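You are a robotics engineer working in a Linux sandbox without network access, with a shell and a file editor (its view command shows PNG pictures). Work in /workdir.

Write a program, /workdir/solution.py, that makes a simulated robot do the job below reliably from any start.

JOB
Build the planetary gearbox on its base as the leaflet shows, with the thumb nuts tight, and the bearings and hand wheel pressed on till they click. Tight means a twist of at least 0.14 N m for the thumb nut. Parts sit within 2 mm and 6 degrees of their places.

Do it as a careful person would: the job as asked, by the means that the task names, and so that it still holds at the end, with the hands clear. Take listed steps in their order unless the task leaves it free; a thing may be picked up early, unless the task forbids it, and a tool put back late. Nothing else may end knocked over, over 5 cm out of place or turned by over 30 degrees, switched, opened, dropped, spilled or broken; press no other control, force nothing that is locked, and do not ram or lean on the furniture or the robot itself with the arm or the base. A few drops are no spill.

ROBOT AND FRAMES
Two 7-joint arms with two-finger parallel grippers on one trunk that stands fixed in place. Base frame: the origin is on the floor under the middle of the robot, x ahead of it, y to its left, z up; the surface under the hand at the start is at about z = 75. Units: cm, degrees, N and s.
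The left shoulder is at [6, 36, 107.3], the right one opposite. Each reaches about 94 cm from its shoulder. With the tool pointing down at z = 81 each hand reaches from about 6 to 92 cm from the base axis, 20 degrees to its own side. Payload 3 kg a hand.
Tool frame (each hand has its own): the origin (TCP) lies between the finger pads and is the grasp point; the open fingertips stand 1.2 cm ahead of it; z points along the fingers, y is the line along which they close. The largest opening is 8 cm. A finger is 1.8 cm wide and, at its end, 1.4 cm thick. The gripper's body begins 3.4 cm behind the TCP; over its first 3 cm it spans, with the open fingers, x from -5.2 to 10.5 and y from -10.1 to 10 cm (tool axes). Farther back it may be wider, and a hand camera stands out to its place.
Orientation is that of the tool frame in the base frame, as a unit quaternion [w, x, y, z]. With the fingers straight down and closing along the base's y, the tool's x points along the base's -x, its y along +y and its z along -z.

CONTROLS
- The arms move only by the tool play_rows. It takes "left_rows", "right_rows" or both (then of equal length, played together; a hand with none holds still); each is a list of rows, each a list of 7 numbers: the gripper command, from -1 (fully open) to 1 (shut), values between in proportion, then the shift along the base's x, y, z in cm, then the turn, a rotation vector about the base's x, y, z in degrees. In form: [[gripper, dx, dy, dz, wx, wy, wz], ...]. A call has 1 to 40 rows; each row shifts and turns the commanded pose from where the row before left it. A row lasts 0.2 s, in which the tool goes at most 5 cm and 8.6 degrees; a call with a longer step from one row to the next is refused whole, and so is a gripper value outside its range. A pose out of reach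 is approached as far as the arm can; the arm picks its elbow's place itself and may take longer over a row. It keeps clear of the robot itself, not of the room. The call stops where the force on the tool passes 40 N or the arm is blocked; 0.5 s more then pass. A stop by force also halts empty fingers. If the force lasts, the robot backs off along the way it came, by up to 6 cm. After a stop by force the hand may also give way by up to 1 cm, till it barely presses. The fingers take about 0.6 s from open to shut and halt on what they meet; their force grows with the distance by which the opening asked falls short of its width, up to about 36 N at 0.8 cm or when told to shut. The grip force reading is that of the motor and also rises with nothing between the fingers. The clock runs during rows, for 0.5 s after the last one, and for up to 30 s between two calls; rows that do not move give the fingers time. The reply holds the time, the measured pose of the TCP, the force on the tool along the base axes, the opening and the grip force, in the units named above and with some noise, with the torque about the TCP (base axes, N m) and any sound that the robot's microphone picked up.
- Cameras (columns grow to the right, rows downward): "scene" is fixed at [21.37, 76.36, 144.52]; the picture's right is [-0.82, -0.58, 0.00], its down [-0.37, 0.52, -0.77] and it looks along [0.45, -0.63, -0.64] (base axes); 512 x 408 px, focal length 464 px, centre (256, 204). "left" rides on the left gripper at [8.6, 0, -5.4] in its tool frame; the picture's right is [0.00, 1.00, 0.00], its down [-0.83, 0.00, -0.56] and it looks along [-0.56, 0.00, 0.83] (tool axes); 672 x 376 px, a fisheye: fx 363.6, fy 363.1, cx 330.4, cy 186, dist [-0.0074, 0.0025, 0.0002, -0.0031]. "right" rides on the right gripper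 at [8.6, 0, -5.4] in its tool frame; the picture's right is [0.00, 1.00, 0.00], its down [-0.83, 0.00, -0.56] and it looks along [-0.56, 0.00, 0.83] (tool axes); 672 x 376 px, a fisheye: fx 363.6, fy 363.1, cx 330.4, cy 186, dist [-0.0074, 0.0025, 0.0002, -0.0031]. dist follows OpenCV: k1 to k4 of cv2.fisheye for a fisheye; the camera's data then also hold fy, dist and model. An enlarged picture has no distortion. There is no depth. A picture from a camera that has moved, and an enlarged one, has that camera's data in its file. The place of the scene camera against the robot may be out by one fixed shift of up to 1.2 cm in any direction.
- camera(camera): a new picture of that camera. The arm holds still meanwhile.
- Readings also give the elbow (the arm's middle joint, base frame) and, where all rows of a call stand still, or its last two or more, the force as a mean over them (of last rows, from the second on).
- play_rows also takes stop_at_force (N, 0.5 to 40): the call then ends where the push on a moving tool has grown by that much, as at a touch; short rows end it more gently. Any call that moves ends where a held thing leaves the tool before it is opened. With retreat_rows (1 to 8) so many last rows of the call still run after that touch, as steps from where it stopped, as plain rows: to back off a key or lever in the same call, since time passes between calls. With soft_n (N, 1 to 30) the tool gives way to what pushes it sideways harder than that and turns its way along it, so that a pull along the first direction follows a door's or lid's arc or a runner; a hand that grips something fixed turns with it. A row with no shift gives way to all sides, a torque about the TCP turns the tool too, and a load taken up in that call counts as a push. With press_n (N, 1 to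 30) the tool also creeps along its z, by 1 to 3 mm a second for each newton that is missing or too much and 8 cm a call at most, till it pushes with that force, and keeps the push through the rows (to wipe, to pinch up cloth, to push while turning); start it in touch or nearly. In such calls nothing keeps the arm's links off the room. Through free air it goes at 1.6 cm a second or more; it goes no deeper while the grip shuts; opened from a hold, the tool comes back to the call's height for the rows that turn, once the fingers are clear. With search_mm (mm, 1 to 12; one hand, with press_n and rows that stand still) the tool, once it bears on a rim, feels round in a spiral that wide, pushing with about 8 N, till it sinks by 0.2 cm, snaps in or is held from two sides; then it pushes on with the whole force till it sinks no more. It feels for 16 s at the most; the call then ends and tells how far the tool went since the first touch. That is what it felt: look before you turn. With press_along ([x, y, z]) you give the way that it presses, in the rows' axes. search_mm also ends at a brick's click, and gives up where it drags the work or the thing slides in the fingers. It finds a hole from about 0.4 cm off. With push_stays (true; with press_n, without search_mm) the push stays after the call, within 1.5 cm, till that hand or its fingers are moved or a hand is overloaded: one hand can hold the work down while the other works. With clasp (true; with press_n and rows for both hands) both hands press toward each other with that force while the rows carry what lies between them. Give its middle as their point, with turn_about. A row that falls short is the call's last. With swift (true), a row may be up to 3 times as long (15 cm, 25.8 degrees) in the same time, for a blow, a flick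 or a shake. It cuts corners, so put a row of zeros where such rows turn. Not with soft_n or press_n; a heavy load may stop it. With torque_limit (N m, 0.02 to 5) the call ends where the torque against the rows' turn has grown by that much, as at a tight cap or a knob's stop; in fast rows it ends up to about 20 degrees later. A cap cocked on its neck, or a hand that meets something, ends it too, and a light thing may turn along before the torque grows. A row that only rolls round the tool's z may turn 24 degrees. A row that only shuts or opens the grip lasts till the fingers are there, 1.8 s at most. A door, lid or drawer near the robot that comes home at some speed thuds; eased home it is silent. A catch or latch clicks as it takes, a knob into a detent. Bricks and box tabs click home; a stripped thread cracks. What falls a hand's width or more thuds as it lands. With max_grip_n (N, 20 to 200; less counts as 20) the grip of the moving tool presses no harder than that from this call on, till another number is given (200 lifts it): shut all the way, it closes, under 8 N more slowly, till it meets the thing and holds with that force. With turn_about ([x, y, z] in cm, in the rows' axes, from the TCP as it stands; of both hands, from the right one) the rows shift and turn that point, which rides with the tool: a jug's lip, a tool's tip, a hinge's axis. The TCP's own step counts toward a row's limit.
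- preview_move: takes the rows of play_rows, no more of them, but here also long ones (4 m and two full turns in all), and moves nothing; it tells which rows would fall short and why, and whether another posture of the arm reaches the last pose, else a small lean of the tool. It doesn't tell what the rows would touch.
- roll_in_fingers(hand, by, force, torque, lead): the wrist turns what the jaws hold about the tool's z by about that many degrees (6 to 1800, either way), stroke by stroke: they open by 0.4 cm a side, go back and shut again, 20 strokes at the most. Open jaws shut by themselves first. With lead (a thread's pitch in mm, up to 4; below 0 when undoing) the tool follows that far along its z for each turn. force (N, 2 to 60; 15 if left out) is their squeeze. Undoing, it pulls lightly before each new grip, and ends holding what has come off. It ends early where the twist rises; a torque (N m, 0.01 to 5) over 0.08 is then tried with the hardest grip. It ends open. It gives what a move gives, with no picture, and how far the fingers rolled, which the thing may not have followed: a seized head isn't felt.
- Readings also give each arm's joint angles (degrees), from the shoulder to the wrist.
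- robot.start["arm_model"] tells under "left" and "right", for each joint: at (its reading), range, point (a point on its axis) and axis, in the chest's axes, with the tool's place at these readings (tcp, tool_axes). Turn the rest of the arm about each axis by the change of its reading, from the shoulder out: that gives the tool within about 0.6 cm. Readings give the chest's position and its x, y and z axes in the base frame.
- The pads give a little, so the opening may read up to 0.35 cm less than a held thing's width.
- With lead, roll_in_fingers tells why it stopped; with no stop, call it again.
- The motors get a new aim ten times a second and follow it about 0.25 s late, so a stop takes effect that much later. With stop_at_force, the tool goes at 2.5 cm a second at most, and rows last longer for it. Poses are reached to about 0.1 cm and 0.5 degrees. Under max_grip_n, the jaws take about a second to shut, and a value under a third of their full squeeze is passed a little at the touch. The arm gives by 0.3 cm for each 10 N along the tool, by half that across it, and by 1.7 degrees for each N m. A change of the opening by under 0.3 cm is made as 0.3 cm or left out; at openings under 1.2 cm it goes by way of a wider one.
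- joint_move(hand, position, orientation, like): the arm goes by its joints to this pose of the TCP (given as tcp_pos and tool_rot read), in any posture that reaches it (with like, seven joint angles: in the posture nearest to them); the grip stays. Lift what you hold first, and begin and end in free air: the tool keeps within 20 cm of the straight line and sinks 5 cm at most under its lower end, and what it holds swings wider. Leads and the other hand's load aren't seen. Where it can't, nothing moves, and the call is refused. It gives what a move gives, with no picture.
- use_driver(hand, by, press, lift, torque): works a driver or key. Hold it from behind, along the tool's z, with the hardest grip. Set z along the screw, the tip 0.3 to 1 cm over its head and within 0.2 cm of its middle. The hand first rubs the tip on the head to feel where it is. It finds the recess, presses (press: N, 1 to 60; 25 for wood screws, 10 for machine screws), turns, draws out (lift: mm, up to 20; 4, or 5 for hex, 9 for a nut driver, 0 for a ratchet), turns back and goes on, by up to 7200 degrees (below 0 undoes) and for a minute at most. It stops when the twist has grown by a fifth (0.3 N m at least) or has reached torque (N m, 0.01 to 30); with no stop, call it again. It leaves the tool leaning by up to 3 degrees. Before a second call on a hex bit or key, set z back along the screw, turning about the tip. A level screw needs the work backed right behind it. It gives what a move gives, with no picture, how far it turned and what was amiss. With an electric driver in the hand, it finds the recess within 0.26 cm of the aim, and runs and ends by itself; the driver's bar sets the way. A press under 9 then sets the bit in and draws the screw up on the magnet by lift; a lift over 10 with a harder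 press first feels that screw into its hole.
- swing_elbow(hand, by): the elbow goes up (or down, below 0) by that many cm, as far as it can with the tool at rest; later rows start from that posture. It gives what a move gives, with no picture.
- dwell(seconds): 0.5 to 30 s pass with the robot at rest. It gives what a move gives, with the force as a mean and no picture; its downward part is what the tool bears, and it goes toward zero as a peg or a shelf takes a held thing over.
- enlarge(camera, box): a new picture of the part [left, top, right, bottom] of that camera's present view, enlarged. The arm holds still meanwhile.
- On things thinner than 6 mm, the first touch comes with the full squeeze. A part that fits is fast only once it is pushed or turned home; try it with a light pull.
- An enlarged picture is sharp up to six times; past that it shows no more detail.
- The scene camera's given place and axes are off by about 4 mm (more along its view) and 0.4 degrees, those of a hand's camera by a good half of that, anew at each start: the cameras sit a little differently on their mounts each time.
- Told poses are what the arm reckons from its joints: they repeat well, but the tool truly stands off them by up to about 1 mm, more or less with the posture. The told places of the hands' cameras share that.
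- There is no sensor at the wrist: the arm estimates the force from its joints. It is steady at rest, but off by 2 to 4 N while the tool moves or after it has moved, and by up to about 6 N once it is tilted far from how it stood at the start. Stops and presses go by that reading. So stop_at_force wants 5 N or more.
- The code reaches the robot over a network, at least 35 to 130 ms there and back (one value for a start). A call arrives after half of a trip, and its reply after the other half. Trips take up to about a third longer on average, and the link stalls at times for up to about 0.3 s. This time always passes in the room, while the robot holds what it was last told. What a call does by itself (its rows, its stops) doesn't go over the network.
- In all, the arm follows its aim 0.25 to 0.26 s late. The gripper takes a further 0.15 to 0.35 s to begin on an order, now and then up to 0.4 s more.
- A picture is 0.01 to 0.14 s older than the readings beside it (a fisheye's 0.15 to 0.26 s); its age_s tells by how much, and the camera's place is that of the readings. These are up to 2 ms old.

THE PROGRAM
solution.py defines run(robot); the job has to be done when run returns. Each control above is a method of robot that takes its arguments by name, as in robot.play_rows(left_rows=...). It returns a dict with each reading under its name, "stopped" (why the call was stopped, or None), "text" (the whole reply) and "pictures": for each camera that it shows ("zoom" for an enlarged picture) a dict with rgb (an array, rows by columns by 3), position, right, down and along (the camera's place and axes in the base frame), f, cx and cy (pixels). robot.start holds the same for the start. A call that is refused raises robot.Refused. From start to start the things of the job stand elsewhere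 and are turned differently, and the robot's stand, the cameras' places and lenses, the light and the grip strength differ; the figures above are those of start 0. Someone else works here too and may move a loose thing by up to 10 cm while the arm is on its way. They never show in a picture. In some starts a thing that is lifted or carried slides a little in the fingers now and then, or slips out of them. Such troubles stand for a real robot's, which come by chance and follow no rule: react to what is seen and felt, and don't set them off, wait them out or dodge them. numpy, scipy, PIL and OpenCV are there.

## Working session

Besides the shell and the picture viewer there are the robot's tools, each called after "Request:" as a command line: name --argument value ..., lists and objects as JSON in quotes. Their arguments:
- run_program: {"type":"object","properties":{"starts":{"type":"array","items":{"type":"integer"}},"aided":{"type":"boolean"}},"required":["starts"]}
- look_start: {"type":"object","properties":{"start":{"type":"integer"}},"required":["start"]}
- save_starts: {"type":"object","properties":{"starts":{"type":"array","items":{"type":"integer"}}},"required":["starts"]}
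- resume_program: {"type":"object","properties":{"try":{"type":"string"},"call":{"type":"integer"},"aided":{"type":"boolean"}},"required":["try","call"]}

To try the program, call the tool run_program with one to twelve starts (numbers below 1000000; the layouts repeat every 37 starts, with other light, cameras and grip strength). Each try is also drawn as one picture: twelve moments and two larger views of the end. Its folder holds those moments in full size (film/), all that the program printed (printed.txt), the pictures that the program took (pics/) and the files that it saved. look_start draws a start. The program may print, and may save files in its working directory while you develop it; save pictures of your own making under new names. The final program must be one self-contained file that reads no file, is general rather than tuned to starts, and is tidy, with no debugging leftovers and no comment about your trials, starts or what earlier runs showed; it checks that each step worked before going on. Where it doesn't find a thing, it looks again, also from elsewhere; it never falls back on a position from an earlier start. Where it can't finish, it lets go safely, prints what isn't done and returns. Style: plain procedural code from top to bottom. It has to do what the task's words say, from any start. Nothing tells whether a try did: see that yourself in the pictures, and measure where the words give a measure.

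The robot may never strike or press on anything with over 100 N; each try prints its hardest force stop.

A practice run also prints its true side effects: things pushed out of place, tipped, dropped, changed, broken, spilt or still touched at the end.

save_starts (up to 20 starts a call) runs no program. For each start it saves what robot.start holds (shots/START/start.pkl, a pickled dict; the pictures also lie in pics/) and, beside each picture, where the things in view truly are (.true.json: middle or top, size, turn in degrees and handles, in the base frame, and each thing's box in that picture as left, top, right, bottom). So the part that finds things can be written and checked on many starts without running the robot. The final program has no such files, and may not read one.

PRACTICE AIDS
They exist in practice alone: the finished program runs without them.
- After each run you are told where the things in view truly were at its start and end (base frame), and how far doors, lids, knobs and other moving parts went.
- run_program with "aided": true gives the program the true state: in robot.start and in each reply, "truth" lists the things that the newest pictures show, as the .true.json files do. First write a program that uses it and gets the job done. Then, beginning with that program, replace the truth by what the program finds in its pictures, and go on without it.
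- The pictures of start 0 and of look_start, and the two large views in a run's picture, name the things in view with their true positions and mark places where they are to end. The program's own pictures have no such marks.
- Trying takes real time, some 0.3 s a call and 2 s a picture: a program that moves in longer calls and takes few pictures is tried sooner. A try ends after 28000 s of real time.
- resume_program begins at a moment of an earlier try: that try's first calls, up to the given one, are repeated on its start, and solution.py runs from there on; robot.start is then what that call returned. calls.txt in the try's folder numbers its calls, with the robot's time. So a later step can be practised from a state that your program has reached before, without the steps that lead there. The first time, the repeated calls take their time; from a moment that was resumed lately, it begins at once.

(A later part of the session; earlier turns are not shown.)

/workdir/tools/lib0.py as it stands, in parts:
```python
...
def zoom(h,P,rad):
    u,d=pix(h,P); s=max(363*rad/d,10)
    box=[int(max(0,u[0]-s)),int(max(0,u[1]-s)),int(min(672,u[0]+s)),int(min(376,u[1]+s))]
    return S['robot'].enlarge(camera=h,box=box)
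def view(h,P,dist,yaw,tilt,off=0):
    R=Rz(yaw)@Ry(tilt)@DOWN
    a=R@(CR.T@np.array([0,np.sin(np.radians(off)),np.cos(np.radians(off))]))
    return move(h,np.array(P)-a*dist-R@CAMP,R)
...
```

View /workdir/tmp/a.png

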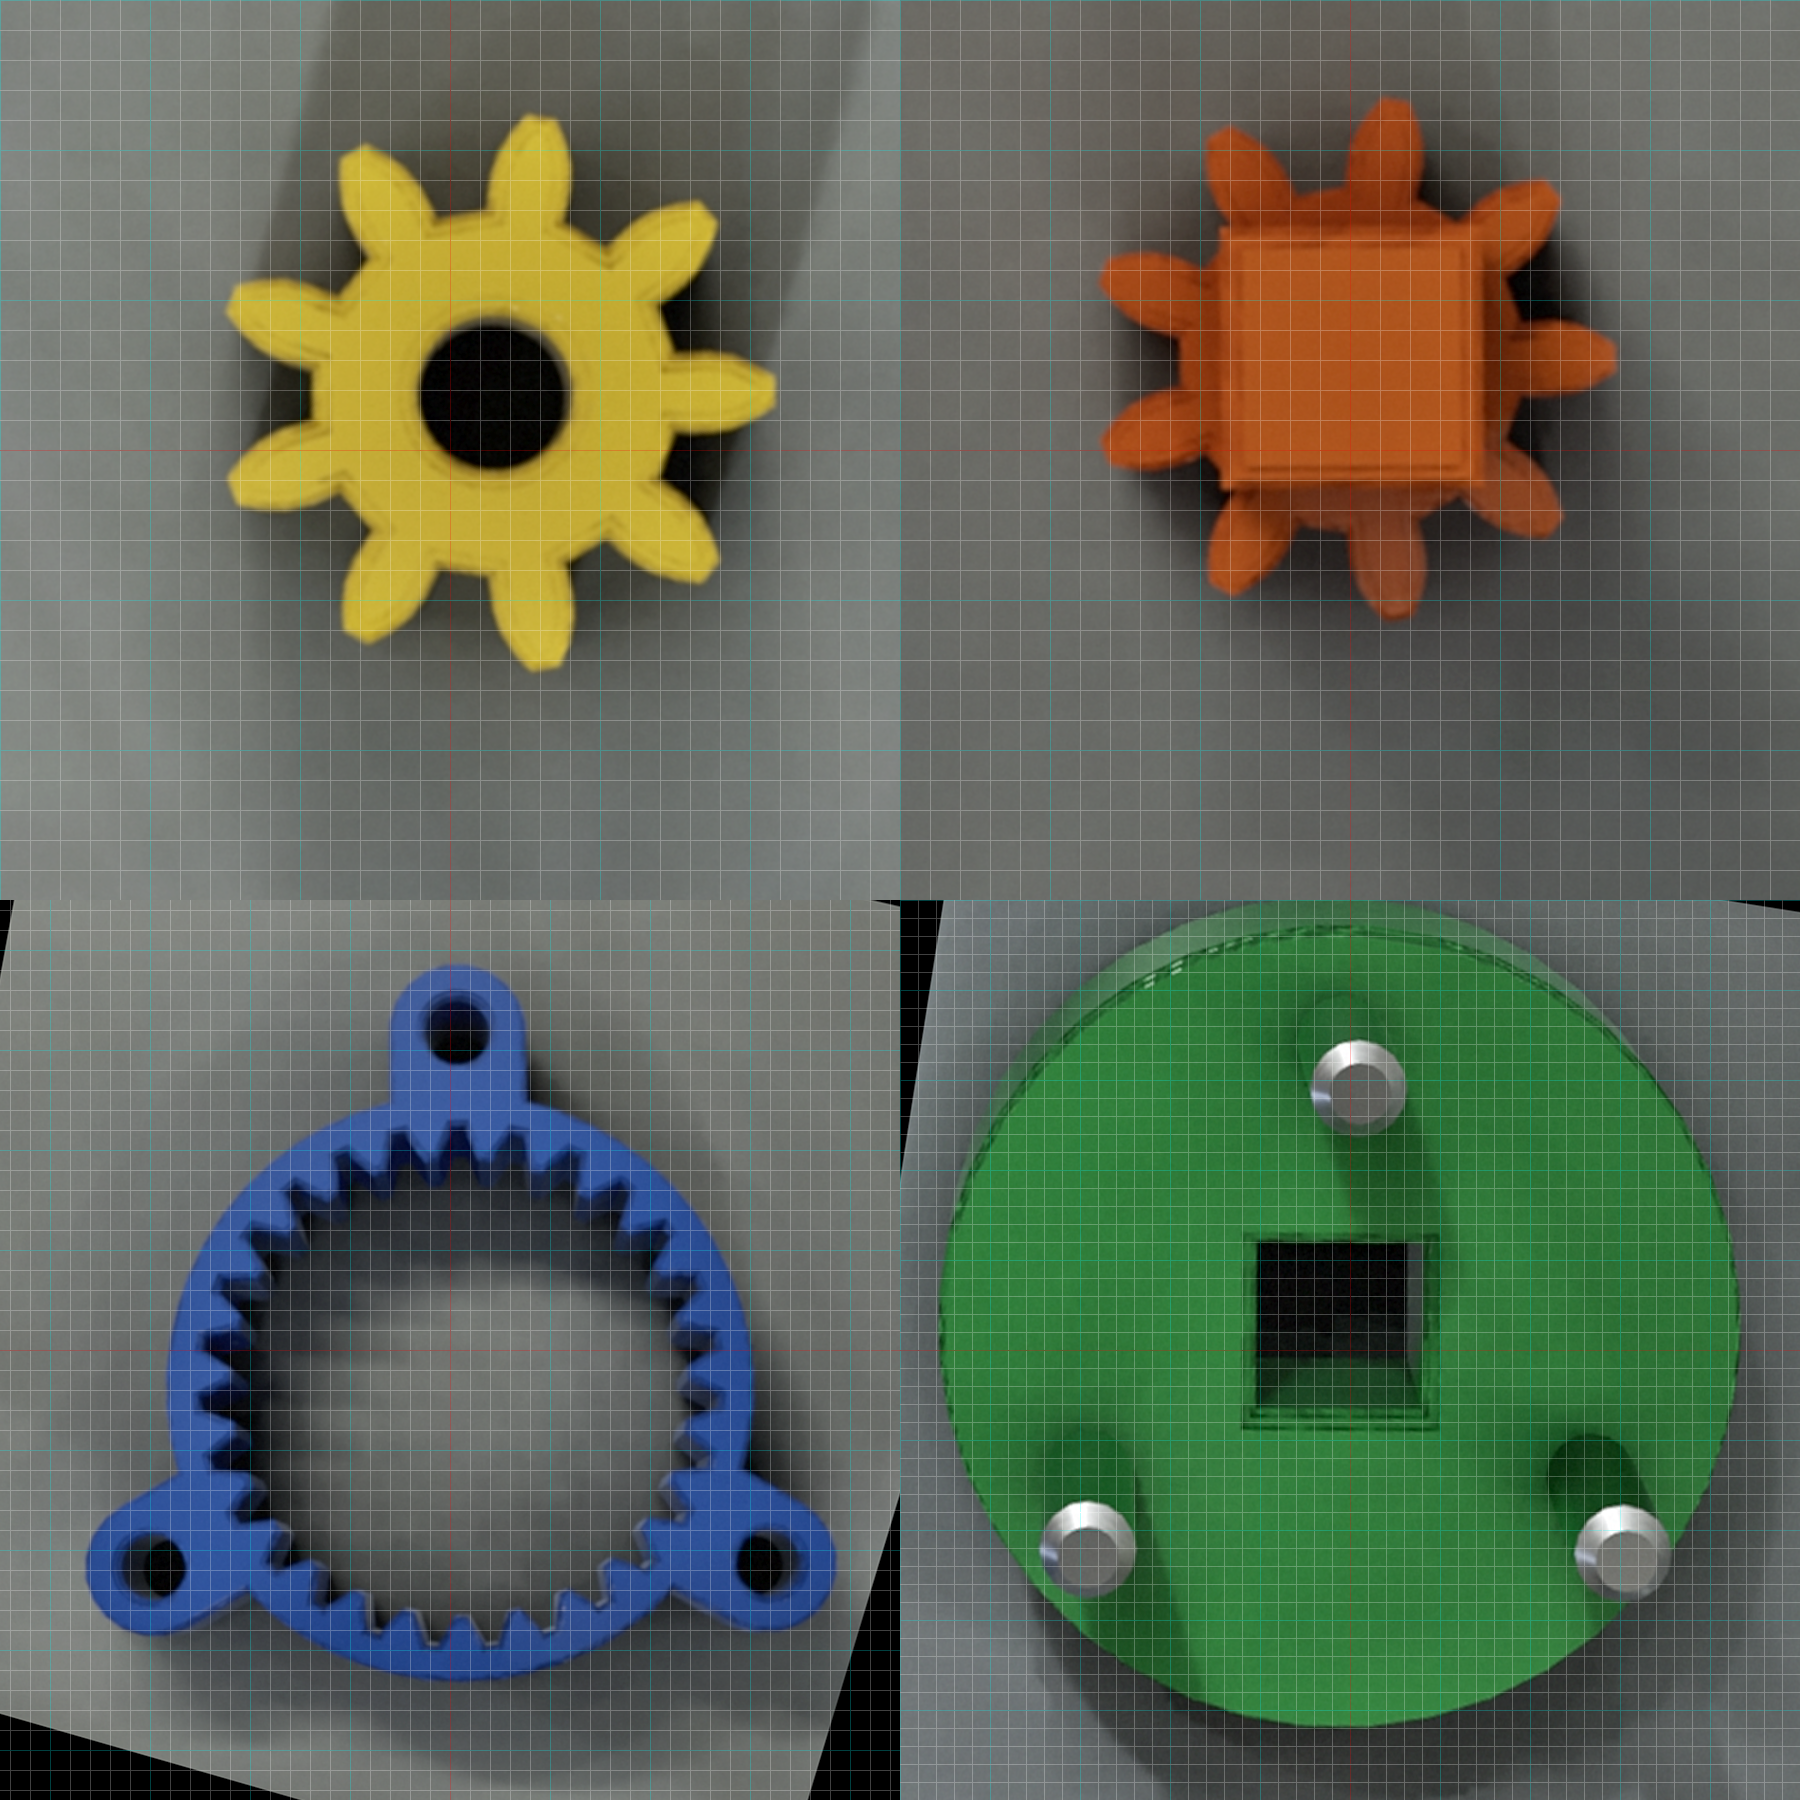

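```bash
mkdir -p /workdir/src; cd /workdir; cat > src/a_shapes.py <<'E'
import cv2
import numpy as np
from scipy.spatial.transform import Rotation

TABLE, TRAY = 75.0, 75.4
STUD_RING, PIN_RING = 3.55, 1.575
THIRDS = (0.0, 120.0, 240.0)
PAINTS = {"ground": (112, 112, 104), "steel": (130, 130, 127), "black": (25, 25, 24), "white": (180, 180, 168),
          "yellow": (200, 170, 40), "orange": (175, 70, 18), "red": (160, 20, 25), "blue": (35, 70, 165),
          "green": (40, 115, 45), "teal": (20, 110, 105), "purple": (75, 35, 135), "brass": (170, 120, 35)}
PAINT_NUMBER = {name: i for i, name in enumerate(PAINTS)}


def turn(angle, axis="z"):
    return Rotation.from_euler(axis, angle, degrees=True).as_matrix()


def toward(angle, length=1.0):
    return length * np.array([np.cos(np.radians(angle)), np.sin(np.radians(angle)), 0.0])


def bearing_of(vector):
    return float(np.degrees(np.arctan2(vector[1], vector[0])))


def wrap(angle, period=360.0):
    return (angle + period / 2) % period - period / 2


def circle(radius, centre=(0, 0), corners=48):
    a = np.arange(corners) * 2 * np.pi / corners
    return np.stack([centre[0] + radius * np.cos(a), centre[1] + radius * np.sin(a)], 1)


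def rectangle(x, y, centre=(0, 0)):
    return np.array([[x, -y], [x, y], [-x, y], [-x, -y]]) / 2 + centre


def rosette(half, count):
    """An outline of `count` like sectors; `half` gives the upper half of the one on the x axis."""
    half = np.array(half, float)
    sector = np.vstack([half[::-1] * [1, -1], half])
    return np.vstack([sector @ turn(360 * i / count)[:2, :2].T for i in range(count)])


def prism(outline, foot, top, paint, holes=(), chamfer=0.0, marks="tfcl"):
    """An upright solid. marks: which edges to trust (top, foot, crease, limb)."""
    loops = [outline] + [hole[::-1] for hole in holes]
    points, normals = [], []
    for loop in loops:
        side = np.roll(loop, -1, 0) - loop
        length = np.linalg.norm(side, axis=1)
        ends = np.cumsum(length)
        count = max(20, int(ends[-1] / (0.05 + ends[-1] / 400)))
        along = (np.arange(count) + 0.5) * ends[-1] / count
        k = np.searchsorted(ends, along)
        unit = side[k] / length[k, None]
        points.append(loop[k] + unit * (along - ends[k] + length[k])[:, None])
        normals.append(unit[:, ::-1] * [1, -1])
    return dict(loops=loops, points=points, normals=normals, foot=foot, top=top, paint=PAINT_NUMBER[paint],
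                chamfer=chamfer, marks=marks)


def lugged(radius=2.93, lug=0.68):
    cap = [(STUD_RING + lug * np.cos(a), lug * np.sin(a)) for a in np.radians(np.arange(7.5, 90, 15))]
    arc = [(radius * np.cos(a), radius * np.sin(a)) for a in np.linspace(np.arcsin(lug / radius), np.radians(57.5), 10)]
    return rosette(cap + arc, 3)


def pins(foot, top):
    return [prism(circle(0.25, toward(a, PIN_RING), 24), foot, top, "steel", chamfer=0.08, marks="tl") for a in THIRDS]


def ball_bearing(radii, height):
    bore, inner, seal, outer = [circle(r) for r in radii]
    return [prism(outer, 0, height, "steel", [seal], 0.03, "tfc"), prism(inner, 0, height, "steel", [bore], 0.03, "tc"),
            prism(seal, 0, height - 0.05, "black", [inner], marks="")]


GEAR = rosette([(0.935, 0.05), (0.86, 0.10), (0.78, 0.13), (0.70, 0.137), (0.595, 0.117), (0.58, 0.18)], 9)
RING_TEETH = rosette([(2.61, 0.055), (2.47, 0.11), (2.34, 0.165), (2.19, 0.20)], 27)
LUG_HOLES = [circle(0.32, toward(a, STUD_RING), 24) for a in THIRDS]
SHAPES = {
    "base": [prism(rectangle(11, 12), 0, 0.6, "steel", marks="tcf"), prism(lugged(), 0.6, 1.4, "black", marks="tfl"),
             prism(circle(2.4), 1.4, 2.2, "black", [circle(1.52)], 0.03, marks="tcl")]
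    + [prism(circle(0.68, toward(a, STUD_RING), 32), 0.6, 3.3, "black", marks="tfl") for a in THIRDS]
    + [prism(circle(0.3, toward(a, STUD_RING), 24), 3.3, 8.9, "steel", chamfer=0.1, marks="tl") for a in THIRDS],
    "large bearing": ball_bearing((0.5, 0.77, 1.28, 1.5), 0.9),
    "small bearing": ball_bearing((0.45, 0.72, 1.2, 1.4), 0.9),
    "output carrier": [prism(circle(0.49), 0, 0.8, "white", marks=""),
                       prism(circle(2.23, corners=64), 0.8, 1.8, "white", chamfer=0.04)] + pins(1.8, 2.9),
    "upper carrier": [prism(circle(2.23, corners=64), 0, 1.0, "green", [rectangle(0.9, 0.9)], 0.05)] + pins(1.0, 2.1),
    "planet": [prism(GEAR, 0, 1.2, "yellow", [circle(0.26, corners=24)], 0.04)],
    "sun gear": [prism(GEAR, 0, 1.2, "orange", chamfer=0.04), prism(rectangle(0.85, 0.85), 1.2, 2.3, "orange", chamfer=0.05)],
    "input gear": [prism(GEAR, 0, 1.2, "red", chamfer=0.04), prism(circle(0.45), 1.2, 4.1, "red", chamfer=0.1, marks="tl")],
    "ring gear": [prism(lugged(), 0, 1.2, "blue", [RING_TEETH] + LUG_HOLES, 0.04)],
    "spacer ring": [prism(lugged(), 0, 1.1, "white", [circle(2.58, corners=64)] + LUG_HOLES, 0.04)],
    "cover": [prism(lugged(), 0, 1.0, "teal", [circle(1.42)] + LUG_HOLES, 0.04),
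              prism(circle(1.42), 0, 0.3, "teal", [circle(0.55)], marks="t")],
    "thumb nut": [prism(circle(0.88), 0, 1.4, "black", [circle(0.38)], 0.03, "tfl"),
                  prism(circle(0.38), 0, 1.4, "brass", [circle(0.27)], marks="tc")],
    "hand wheel": [prism(circle(1.35), 0, 2.0, "purple", chamfer=0.03)],
}
E
cat > src/b_vision.py <<'E'


CHROMA_AXES = np.array([[1, -1, 0], [1, 1, -2]]) / np.array([[2 ** 0.5], [6 ** 0.5]])
PAINT_CHROMA = np.array([CHROMA_AXES @ c / (np.mean(c) + 20) for c in PAINTS.values()])


def thing(kind, place, yaw=0.0):
    """A part's pose: p is the middle of its underside, R its axes."""
    return dict(kind=kind, p=np.array(place, float), R=turn(yaw))


def yaw_of(part):
    return bearing_of(part["R"][:, 0])


def project(view, points):
    q = (points - view["eye"]) @ view["axes"].T
    return q[..., :2] / np.maximum(q[..., 2:], 0.5) * view["f"] + view["centre"]


def gradients(view, blur):
    """Gradients of brightness and two colour channels, each relative to the local brightness."""
    if blur not in view["gradients"]:
        rgb = view["rgb"].astype(np.float32)
        level = cv2.GaussianBlur(rgb.mean(2), (0, 0), 4 + blur) + 20
        channels = cv2.GaussianBlur(rgb @ np.vstack([[1 / 3] * 3, CHROMA_AXES]).T.astype(np.float32), (0, 0), blur)
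        both = [cv2.Sobel(channels, cv2.CV_32F, 1 - i, i) for i in (0, 1)]
        view["gradients"][blur] = np.concatenate(both, 2) * (2.5 * (blur + 0.7) / 8 / level[..., None])
    return view["gradients"][blur]


def render(view, parts):
    """Per pixel: the height of the nearest surface, its paint, and the number of its part (0: none)."""
    slices = []
    for number, part in enumerate(parts, 1):
        for solid in SHAPES[part["kind"]]:
            flat = np.vstack(solid["loops"]) @ part["R"][:, :2].T + part["p"]
            cuts = np.cumsum([len(loop) for loop in solid["loops"]])[:-1]
            heights = np.linspace(solid["foot"], solid["top"], int((solid["top"] - solid["foot"]) / 0.07) + 2)
            pixels = project(view, flat + heights[:, None, None] * part["R"][:, 2])
            pixels = np.clip(pixels * 8, -1e5, 1e5).round().astype(np.int32)
            for z, loops in zip(heights, pixels):
                slices.append((part["p"][2] + z, solid["paint"], number, np.split(loops, cuts)))
    slices.sort(key=lambda s: s[0])
    index = np.zeros(view["rgb"].shape[:2], np.int32)
    for i, s in enumerate(slices, 1):
        cv2.fillPoly(index, s[3], i, shift=3)
    return index, np.array([(0, 0, 0)] + [s[:3] for s in slices])


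def outline_points(view, part):
    """Points on the part's edges as this view would see them, with each edge's way and its outward way."""
    eye = (view["eye"] - part["p"]) @ part["R"]
    found = []
    up = np.array([0.0, 0.0, 1.0])
    for number, solid in enumerate(SHAPES[part["kind"]]):
        c = solid["chamfer"]
        for loop, (p, n) in enumerate(zip(solid["points"], solid["normals"])):
            facing = ((eye[:2] - p) * n).sum(1)
            flat = (-facing > eye[2] - solid["top"]) * 1.0
            p, n = np.pad(p, ((0, 0), (0, 1))), np.pad(n, ((0, 0), (0, 1)))
            way = np.cross(up, n)
            edges = {"t": (facing < 0, p - c * n * flat[:, None] + np.outer(solid["top"] - c + c * flat, up), n + up / 2),
                     "c": (facing > 0, p - c / 2 * n + (solid["top"] - c / 2) * up, n),
                     "f": (facing > 0, p + solid["foot"] * up, n - up / 2)}
            for mark, (chosen, points, outward) in edges.items():
                if mark in solid["marks"]:
                    tag = np.tile([number, loop, "tfcl".index(mark)], (chosen.sum(), 1))
                    found.append(np.hstack([points[chosen], way[chosen], outward[chosen], tag]))
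            if "l" in solid["marks"] and loop == 0:
                heights = np.arange(solid["foot"] + 0.1, solid["top"] - c - 0.03, 0.1)
                for i in np.flatnonzero(facing * np.roll(facing, -1) < 0):
                    j = (i + 1) % len(p)
                    side = np.cross(up, eye - p[i])
                    side *= np.sign(side @ (n[i] + n[j])) / np.linalg.norm(side)
                    at = p[i] if (p[i] - p[j]) @ side > 0 else p[j]
                    found.append(np.hstack([at + np.outer(heights, up), np.tile([*up, *side, number, 0, 3], (len(heights), 1))]))
    found = np.vstack(found)
    return found[:, :3] @ part["R"].T + part["p"], found[:, 3:6] @ part["R"].T, found[:, 6:9] @ part["R"].T, found[:, 9:].astype(int)


def visible_edges(view, part, others=(), drawn=None):
    """The part's edge points that nothing hides, with the colour step expected across each."""
    points, way, outward, tag = outline_points(view, part)
    pixel = project(view, points)
    along = project(view, points + 0.01 * way) - pixel
    normal = along[:, ::-1] * [1, -1] / (np.linalg.norm(along, axis=1, keepdims=True) + 1e-9)
    normal *= np.where(((project(view, points + 0.01 * outward) - pixel) * normal).sum(1) < 0, -1, 1)[:, None]
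    scale = view["f"] / np.linalg.norm(part["p"] - view["eye"])
    index, table = drawn or render(view, [part, *others])
    size = np.array(index.shape[::-1])
    step = normal * (1.5 + 0.05 * scale)
    inner, outer = [table[index[tuple(np.clip(pixel + s * step, 0, size - 1).round().astype(int).T[::-1])]] for s in (-1, 1)]
    level = (points - part["p"]) @ part["R"][:, 2] + part["p"][2]
    crease = tag[:, 2] == 2
    seen = (inner[:, 2] == 1) & (inner[:, 0] < level + np.where(tag[:, 2] % 2, 0.45, 0.15))
    seen &= (outer[:, 0] < level + np.where(crease, 0.1, 0.02)) & (pixel > 4).all(1) & (pixel < size - 5).all(1)
    if "fingers" in view:
        seen &= view["fingers"][tuple(np.clip(pixel, 0, size - 1).astype(int).T[::-1])] == 0
    colour = PAINT_CHROMA[outer[:, 1].astype(int)] - PAINT_CHROMA[inner[:, 1].astype(int)]
    amount = np.linalg.norm(colour, axis=1, keepdims=True)
    colour = np.where(amount > 0.3, colour / (amount + 1e-9), 0)
    slope = np.stack([((project(view, points + d) - pixel) * normal).sum(1) for d in 1e-3 * np.eye(3)], 1) * 1e3
    weight = np.where(crease & (amount[:, 0] <= 0.3) & (inner[:, 1] == outer[:, 1]), 0.35, 1.0)
    edges = dict(points=points, pixel=pixel, normal=normal, colour=colour, slope=slope, weight=weight, tag=tag, outward=outward)
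    return {name: value[seen] for name, value in edges.items()} | {"scale": scale}


def edge_strength(view, edges, pixels, blur):
    """How strongly the picture shows each edge at the given pixels (points by trials by 2)."""
    pixels = pixels.astype(np.float32)
    g = cv2.remap(gradients(view, blur)[..., :3], pixels[..., 0], pixels[..., 1], cv2.INTER_LINEAR)
    h = cv2.remap(gradients(view, blur)[..., 3:], pixels[..., 0], pixels[..., 1], cv2.INTER_LINEAR)
    nx, ny = edges["normal"].T[:, :, None, None]
    across, along = g * nx + h * ny, h * nx - g * ny
    colour = edges["colour"][:, None]
    coloured = colour.any(2)
    across = np.where(coloured, (across[..., 1:] * colour).sum(2), np.linalg.norm(across, axis=2))
    along = np.where(coloured, np.abs((along[..., 1:] * colour).sum(2)), np.linalg.norm(along, axis=2))
    return across - 0.5 * along


def measure_edges(view, edges, reach):
    """For each edge point: how far along its normal the picture's edge lies (pixels), and a weight."""
    span = max(3.0, reach * edges["scale"])
    trials = np.linspace(-span, span, 2 * int(min(span, 20)) + 3)
    strength = edge_strength(view, edges, edges["pixel"][:, None] + trials[:, None] * edges["normal"][:, None],
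                             1.2 if span < 25 else 2.5)
    peak = (strength[:, 1:-1] >= strength[:, :-2]) & (strength[:, 1:-1] > strength[:, 2:])
    k = 1 + np.argmax(peak * strength[:, 1:-1] * (1 - 0.6 * (trials[1:-1] / span) ** 2), 1)
    a, b, c = [strength[np.arange(len(k)), k + i] for i in (-1, 0, 1)]
    offset = trials[k] + np.clip((a - c) / (2 * (a - 2 * b + c) - 1e-9), -0.5, 0.5) * (trials[1] - trials[0])
    return offset, edges["weight"] * peak.any(1) * np.clip((b - 0.04) / 0.25, 0, 1)


def robust_solve(rows, offsets, weights, width, prior):
    """Least squares that ignores offsets far beyond `width`; prior holds 1 / spread of each unknown."""
    x = np.zeros(rows.shape[1])
    for factor in (4, 2, 1.4, 1, 1, 1):
        w = weights / (1 + ((offsets - rows @ x) / (factor * width)) ** 2) ** 2 / width ** 2
        information = rows.T @ (rows * w[:, None]) / 8 + np.diag(prior ** 2)
        x = np.linalg.solve(information, rows.T @ (w * offsets) / 8)
    return x, information


def pose_rows(edges, part):
    return np.hstack([edges["slope"], np.cross(edges["points"] - part["p"], edges["slope"])])


def moved(part, step):
    return part | dict(p=part["p"] + step[:3], R=Rotation.from_rotvec(step[3:]).as_matrix() @ part["R"])
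E
cat > tools/dev.py <<'E'
import json,sys,glob
for f in ['a_shapes','b_vision']:
    exec(open(f'/workdir/src/{f}.py').read())
def load(p):
    j=json.load(open(p[:-4]+'.json'))
    A=np.array([j['right'],j['down'],j['along']]); U,_,V=np.linalg.svd(A)
    return dict(rgb=cv2.imread(p)[:,:,::-1].copy(),eye=np.array(j['position'],float),axes=U@V,f=j['f'],centre=np.array([j['cx'],j['cy']])-0.5,gradients={},name=p)
def overlay(view,part,others=(),reach=None,sc=1,im=None):
    if im is None:
        im=(255*(view['rgb'][:,:,::-1]/255)**0.75).astype(np.uint8).copy()
        im=cv2.resize(im,None,fx=sc,fy=sc,interpolation=cv2.INTER_CUBIC)
    e=visible_edges(view,part,others)
    for p,t in zip(e['pixel'],e['tag']):
        cv2.circle(im,tuple((((p+0.5)*sc-0.5)*8).round().astype(int)),8,[(0,0,255),(255,0,255),(255,255,0),(0,255,0)][t[2]],-1,cv2.LINE_AA,3)
    return im
def sheet(ims,cols,out,sc=1):
    h=max(i.shape[0] for i in ims); w=max(i.shape[1] for i in ims)
    rows=(len(ims)+cols-1)//cols
    S=np.zeros((rows*h,cols*w,3),np.uint8)
    for k,i in enumerate(ims): S[k//cols*h:k//cols*h+i.shape[0],k%cols*w:k%cols*w+i.shape[1]]=i
    if sc!=1: S=cv2.resize(S,None,fx=sc,fy=sc,interpolation=cv2.INTER_AREA)
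    cv2.imwrite(out,S)
E
cat > tools/m1.py <<'E'
exec(open('/workdir/tools/dev.py').read())
z5=sorted(glob.glob('/workdir/runs/005_start0/pics/*zoom.png')); z4=sorted(glob.glob('/workdir/runs/004_start0/pics/*zoom.png'))
sets={'left':[(thing('planet',[64.3,30.3,75.4],-63),z5[0:4]),(thing('sun gear',[65.8,43.7,75.4],-97),z5[4:8]),(thing('large bearing',[66.4,48.2,75.4]),z5[8:12]),
 (thing('thumb nut',[66.95,52.7,75.4]),z5[12:16]),(thing('output carrier',[74.4,32.2,75.5],-7),z5[16:20]+z5[52:53]),(thing('ring gear',[75.4,42.6,75.4],-7),z5[20:24]),(thing('spacer ring',[76.6,53.1,75.4],-7),z5[24:28]),(thing('base',[81.6,14,75],70),z4[:10]+z5[48:52])],
 'right':[(thing('input gear',[66,-11.5,75.4],-90),z5[28:32]),(thing('upper carrier',[74.4,-2.4,75.4],163),z5[32:36]),(thing('cover',[75.7,-22,75.4],0),z5[37:40]),(thing('small bearing',[66,-16.1,75.4]),z5[40:44]),(thing('hand wheel',[66.3,-25.2,75.4]),z5[44:48])]}
def corr(v,x):
    v=dict(v); v['eye']=v['eye']+x[:3]@v['axes']; v['axes']=Rotation.from_rotvec(x[3:]).as_matrix().T@v['axes']; return v
ims=[]
for h,S in sets.items():
    S=[[p,[load(f) for f in fs]] for p,fs in S]; x=np.zeros(6); N=len(S)
    for reach in (0.45,0.35,0.3,0.2,0.15,0.1,0.07,0.05,0.05,0.05):
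        rows=[];off=[];ws=[];info=[]
        for i,(p,vs) in enumerate(S):
            for v in vs:
                v=corr(v,x); e=visible_edges(v,p); d,w=measure_edges(v,e,reach)
                J=np.zeros((len(d),6+6*N)); J[:,6+6*i:12+6*i]=pose_rows(e,p)
                J[:,:3]=-e['slope']@v['axes'].T; J[:,3:6]=-np.cross(e['points']-v['eye'],e['slope'])@v['axes'].T
                rows.append(J/e['scale']);off.append(d/e['scale']);ws.append(w); info.append((i,e,d/e['scale'],w))
        prior=np.array([3]*3+[200]*3+[0.1,0.1,0.1,1e5,1e5,0.1]*N)
        s,_=robust_solve(np.vstack(rows),np.concatenate(off),np.concatenate(ws),max(0.015,reach/3),prior)
        x+=s[:6]
        for i in range(N): S[i][0]=moved(S[i][0],s[6+6*i:12+6*i])
    print(h,'cam',x[:3].round(3),np.degrees(x[3:]).round(3))
    for i,(p,vs) in enumerate(S):
        print(p['kind'],p['p'].round(3),round(yaw_of(p),2))
        ims+= [overlay(corr(v,x),p) for v in (vs[1:3] if p['kind']!='base' else [vs[2],vs[6],vs[9],vs[10],vs[11],vs[13]])]
        if len(sys.argv)>1:
            # per-group offsets, each view free to shift
            R=[];D=[];W=[];T=[];O=[];Z=[];V=[]
            for k,v in enumerate(vs):
                v=corr(v,x); e=visible_edges(v,p); d,w=measure_edges(v,e,float(sys.argv[1]))
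                o=e['outward']*[1,1,0]; o/=np.linalg.norm(o,axis=1,keepdims=True)
                J=np.zeros((len(d),3*len(vs))); J[:,3*k:3*k+3]=e['slope']
                R.append(J/e['scale']);D.append(d/e['scale']);W.append(w);T.append(e['tag']);O.append((o*e['slope']).sum(1)/e['scale']);Z.append(e['slope'][:,2]/e['scale'])
            R=np.vstack(R);D=np.concatenate(D);W=np.concatenate(W);T=np.vstack(T);O=np.concatenate(O);Z=np.concatenate(Z)
            G=sorted(set(map(tuple,T)))
            print('    '+' '.join(f"{g[0]}.{g[1]}{'tfcl'[g[2]]}:{np.median(D[(T==g).all(1)&(W>0.2*W[(T==g).all(1)].max())]):+.3f}" for g in G if W[(T==g).all(1)].max()>0))
sheet(ims[:9],3,'/workdir/tmp/a.png',0.9); sheet(ims[9:14]+ims[20:24],3,'/workdir/tmp/b.png',0.9); sheet(ims[14:20],3,'/workdir/tmp/c.png',0.9); sheet(ims[24:],3,'/workdir/tmp/d.png',0.9)
E
time python3 tools/m1.py 0.1
```

```text
left cam [ 0.127 -0.097 -0.011] [ 0.341 -0.122 -0.081]
planet [64.348 30.341 75.364] -62.58
    0.0t:-0.002 0.0f:-0.047 0.0c:+0.031 0.0l:+0.005 0.1t:-0.005 0.1c:+0.029
sun gear [65.911 43.739 75.46 ] -96.08
    0.0t:+0.001 0.0f:+0.006 0.0c:+0.027 0.0l:+0.002 1.0t:-0.021 1.0f:+0.004 1.0c:+0.054 1.0l:+0.019
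large bearing [66.431 48.206 75.361] -45.93
    0.0t:-0.022 0.0f:-0.034 0.0c:-0.007 0.1t:+0.031 0.1c:+0.048 1.0t:-0.000 1.0c:+0.012 1.1t:+0.008 1.1c:+0.032
thumb nut [66.758 52.621 75.444] 155.66
    0.0t:+0.021 0.0f:+0.025 0.0l:+0.001 0.1t:+0.038 1.0t:+0.003 1.0c:-0.026 1.1t:-0.031 1.1c:-0.011
output carrier [74.431 32.187 75.493] -7.02
    1.0t:-0.003 1.0f:-0.024 1.0c:+0.027 1.0l:-0.002 2.0t:-0.008 2.0l:-0.004 3.0t:-0.022 3.0l:-0.000 4.0t:-0.015 4.0l:-0.009
ring gear [74.855 42.722 75.385] -6.49
    0.0t:+0.008 0.0f:-0.033 0.0c:+0.039 0.0l:+0.020 0.1t:-0.007 0.1f:-0.049 0.1c:+0.007 0.2t:+0.000 0.2f:-0.063 0.2c:+0.035 0.3t:-0.002 0.3f:-0.042 0.3c:+0.034 0.4t:+0.000 0.4f:-0.050 0.4c:+0.043
spacer ring [76.038 53.135 75.452] -6.63
    0.0t:+0.000 0.0f:+0.002 0.0c:+0.005 0.0l:+0.014 0.1t:-0.031 0.1f:-0.024 0.1c:-0.010 0.2t:-0.022 0.2f:-0.040 0.2c:+0.036 0.3t:-0.023 0.3f:-0.026 0.3c:+0.048 0.4t:-0.031 0.4f:-0.028 0.4c:+0.035
base [81.675 14.023 75.015] 70.17
    0.0t:-0.007 0.0f:-0.020 0.0c:-0.036 1.0t:-0.003 1.0f:-0.038 1.0l:+0.001 2.0t:-0.023 2.0c:+0.030 2.0l:-0.040 2.1t:-0.010 2.1c:+0.054 3.0t:+0.002 3.0f:-0.021 3.0l:-0.003 4.0t:-0.008 4.0f:-0.028 4.0l:+0.009 5.0t:-0.004 5.0f:-0.025 5.0l:-0.009 6.0t:-0.059 6.0l:-0.020 7.0t:-0.057 7.0l:-0.013 8.0t:-0.060 8.0l:-0.021
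right cam [-0.019  0.03  -0.131] [-0.241  0.368 -0.072]
input gear [ 66.006 -11.411  75.602] -89.82
    0.0t:-0.016 0.0f:-0.008 0.0c:+0.023 0.0l:+0.001 1.0t:+0.014 1.0l:+0.035
upper carrier [74.401 -2.334 75.569] 163.13
    0.0t:-0.004 0.0f:-0.007 0.0c:+0.003 0.0l:+0.009 0.1t:-0.040 0.1f:-0.044 0.1c:+0.017 1.0t:-0.035 1.0l:-0.031 2.0t:-0.012 2.0l:-0.003 3.0t:+0.000 3.0l:-0.017
cover [ 74.987 -21.941  75.57 ] 0.23
    0.0t:+0.004 0.0f:+0.008 0.0c:+0.004 0.0l:+0.027 0.1t:-0.017 0.1c:-0.011 0.2t:-0.012 0.2c:+0.030 0.3t:-0.038 0.3f:-0.093 0.3c:+0.027 0.4t:-0.029 0.4f:-0.010 0.4c:+0.042 1.1t:+0.008
small bearing [ 66.065 -15.918  75.379] 4.69
    0.0t:-0.032 0.0f:+0.002 0.0c:+0.029 0.1t:+0.012 0.1c:-0.054 1.0t:+0.012 1.0c:+0.005 1.1t:+0.024 1.1c:-0.039
hand wheel [ 66.016 -25.063  75.348] 1.79
    0.0t:+0.021 0.0f:-0.050 0.0c:+0.025 0.0l:+0.014
real	0m35.186s
user	0m35.918s
sys	0m1.744s
```

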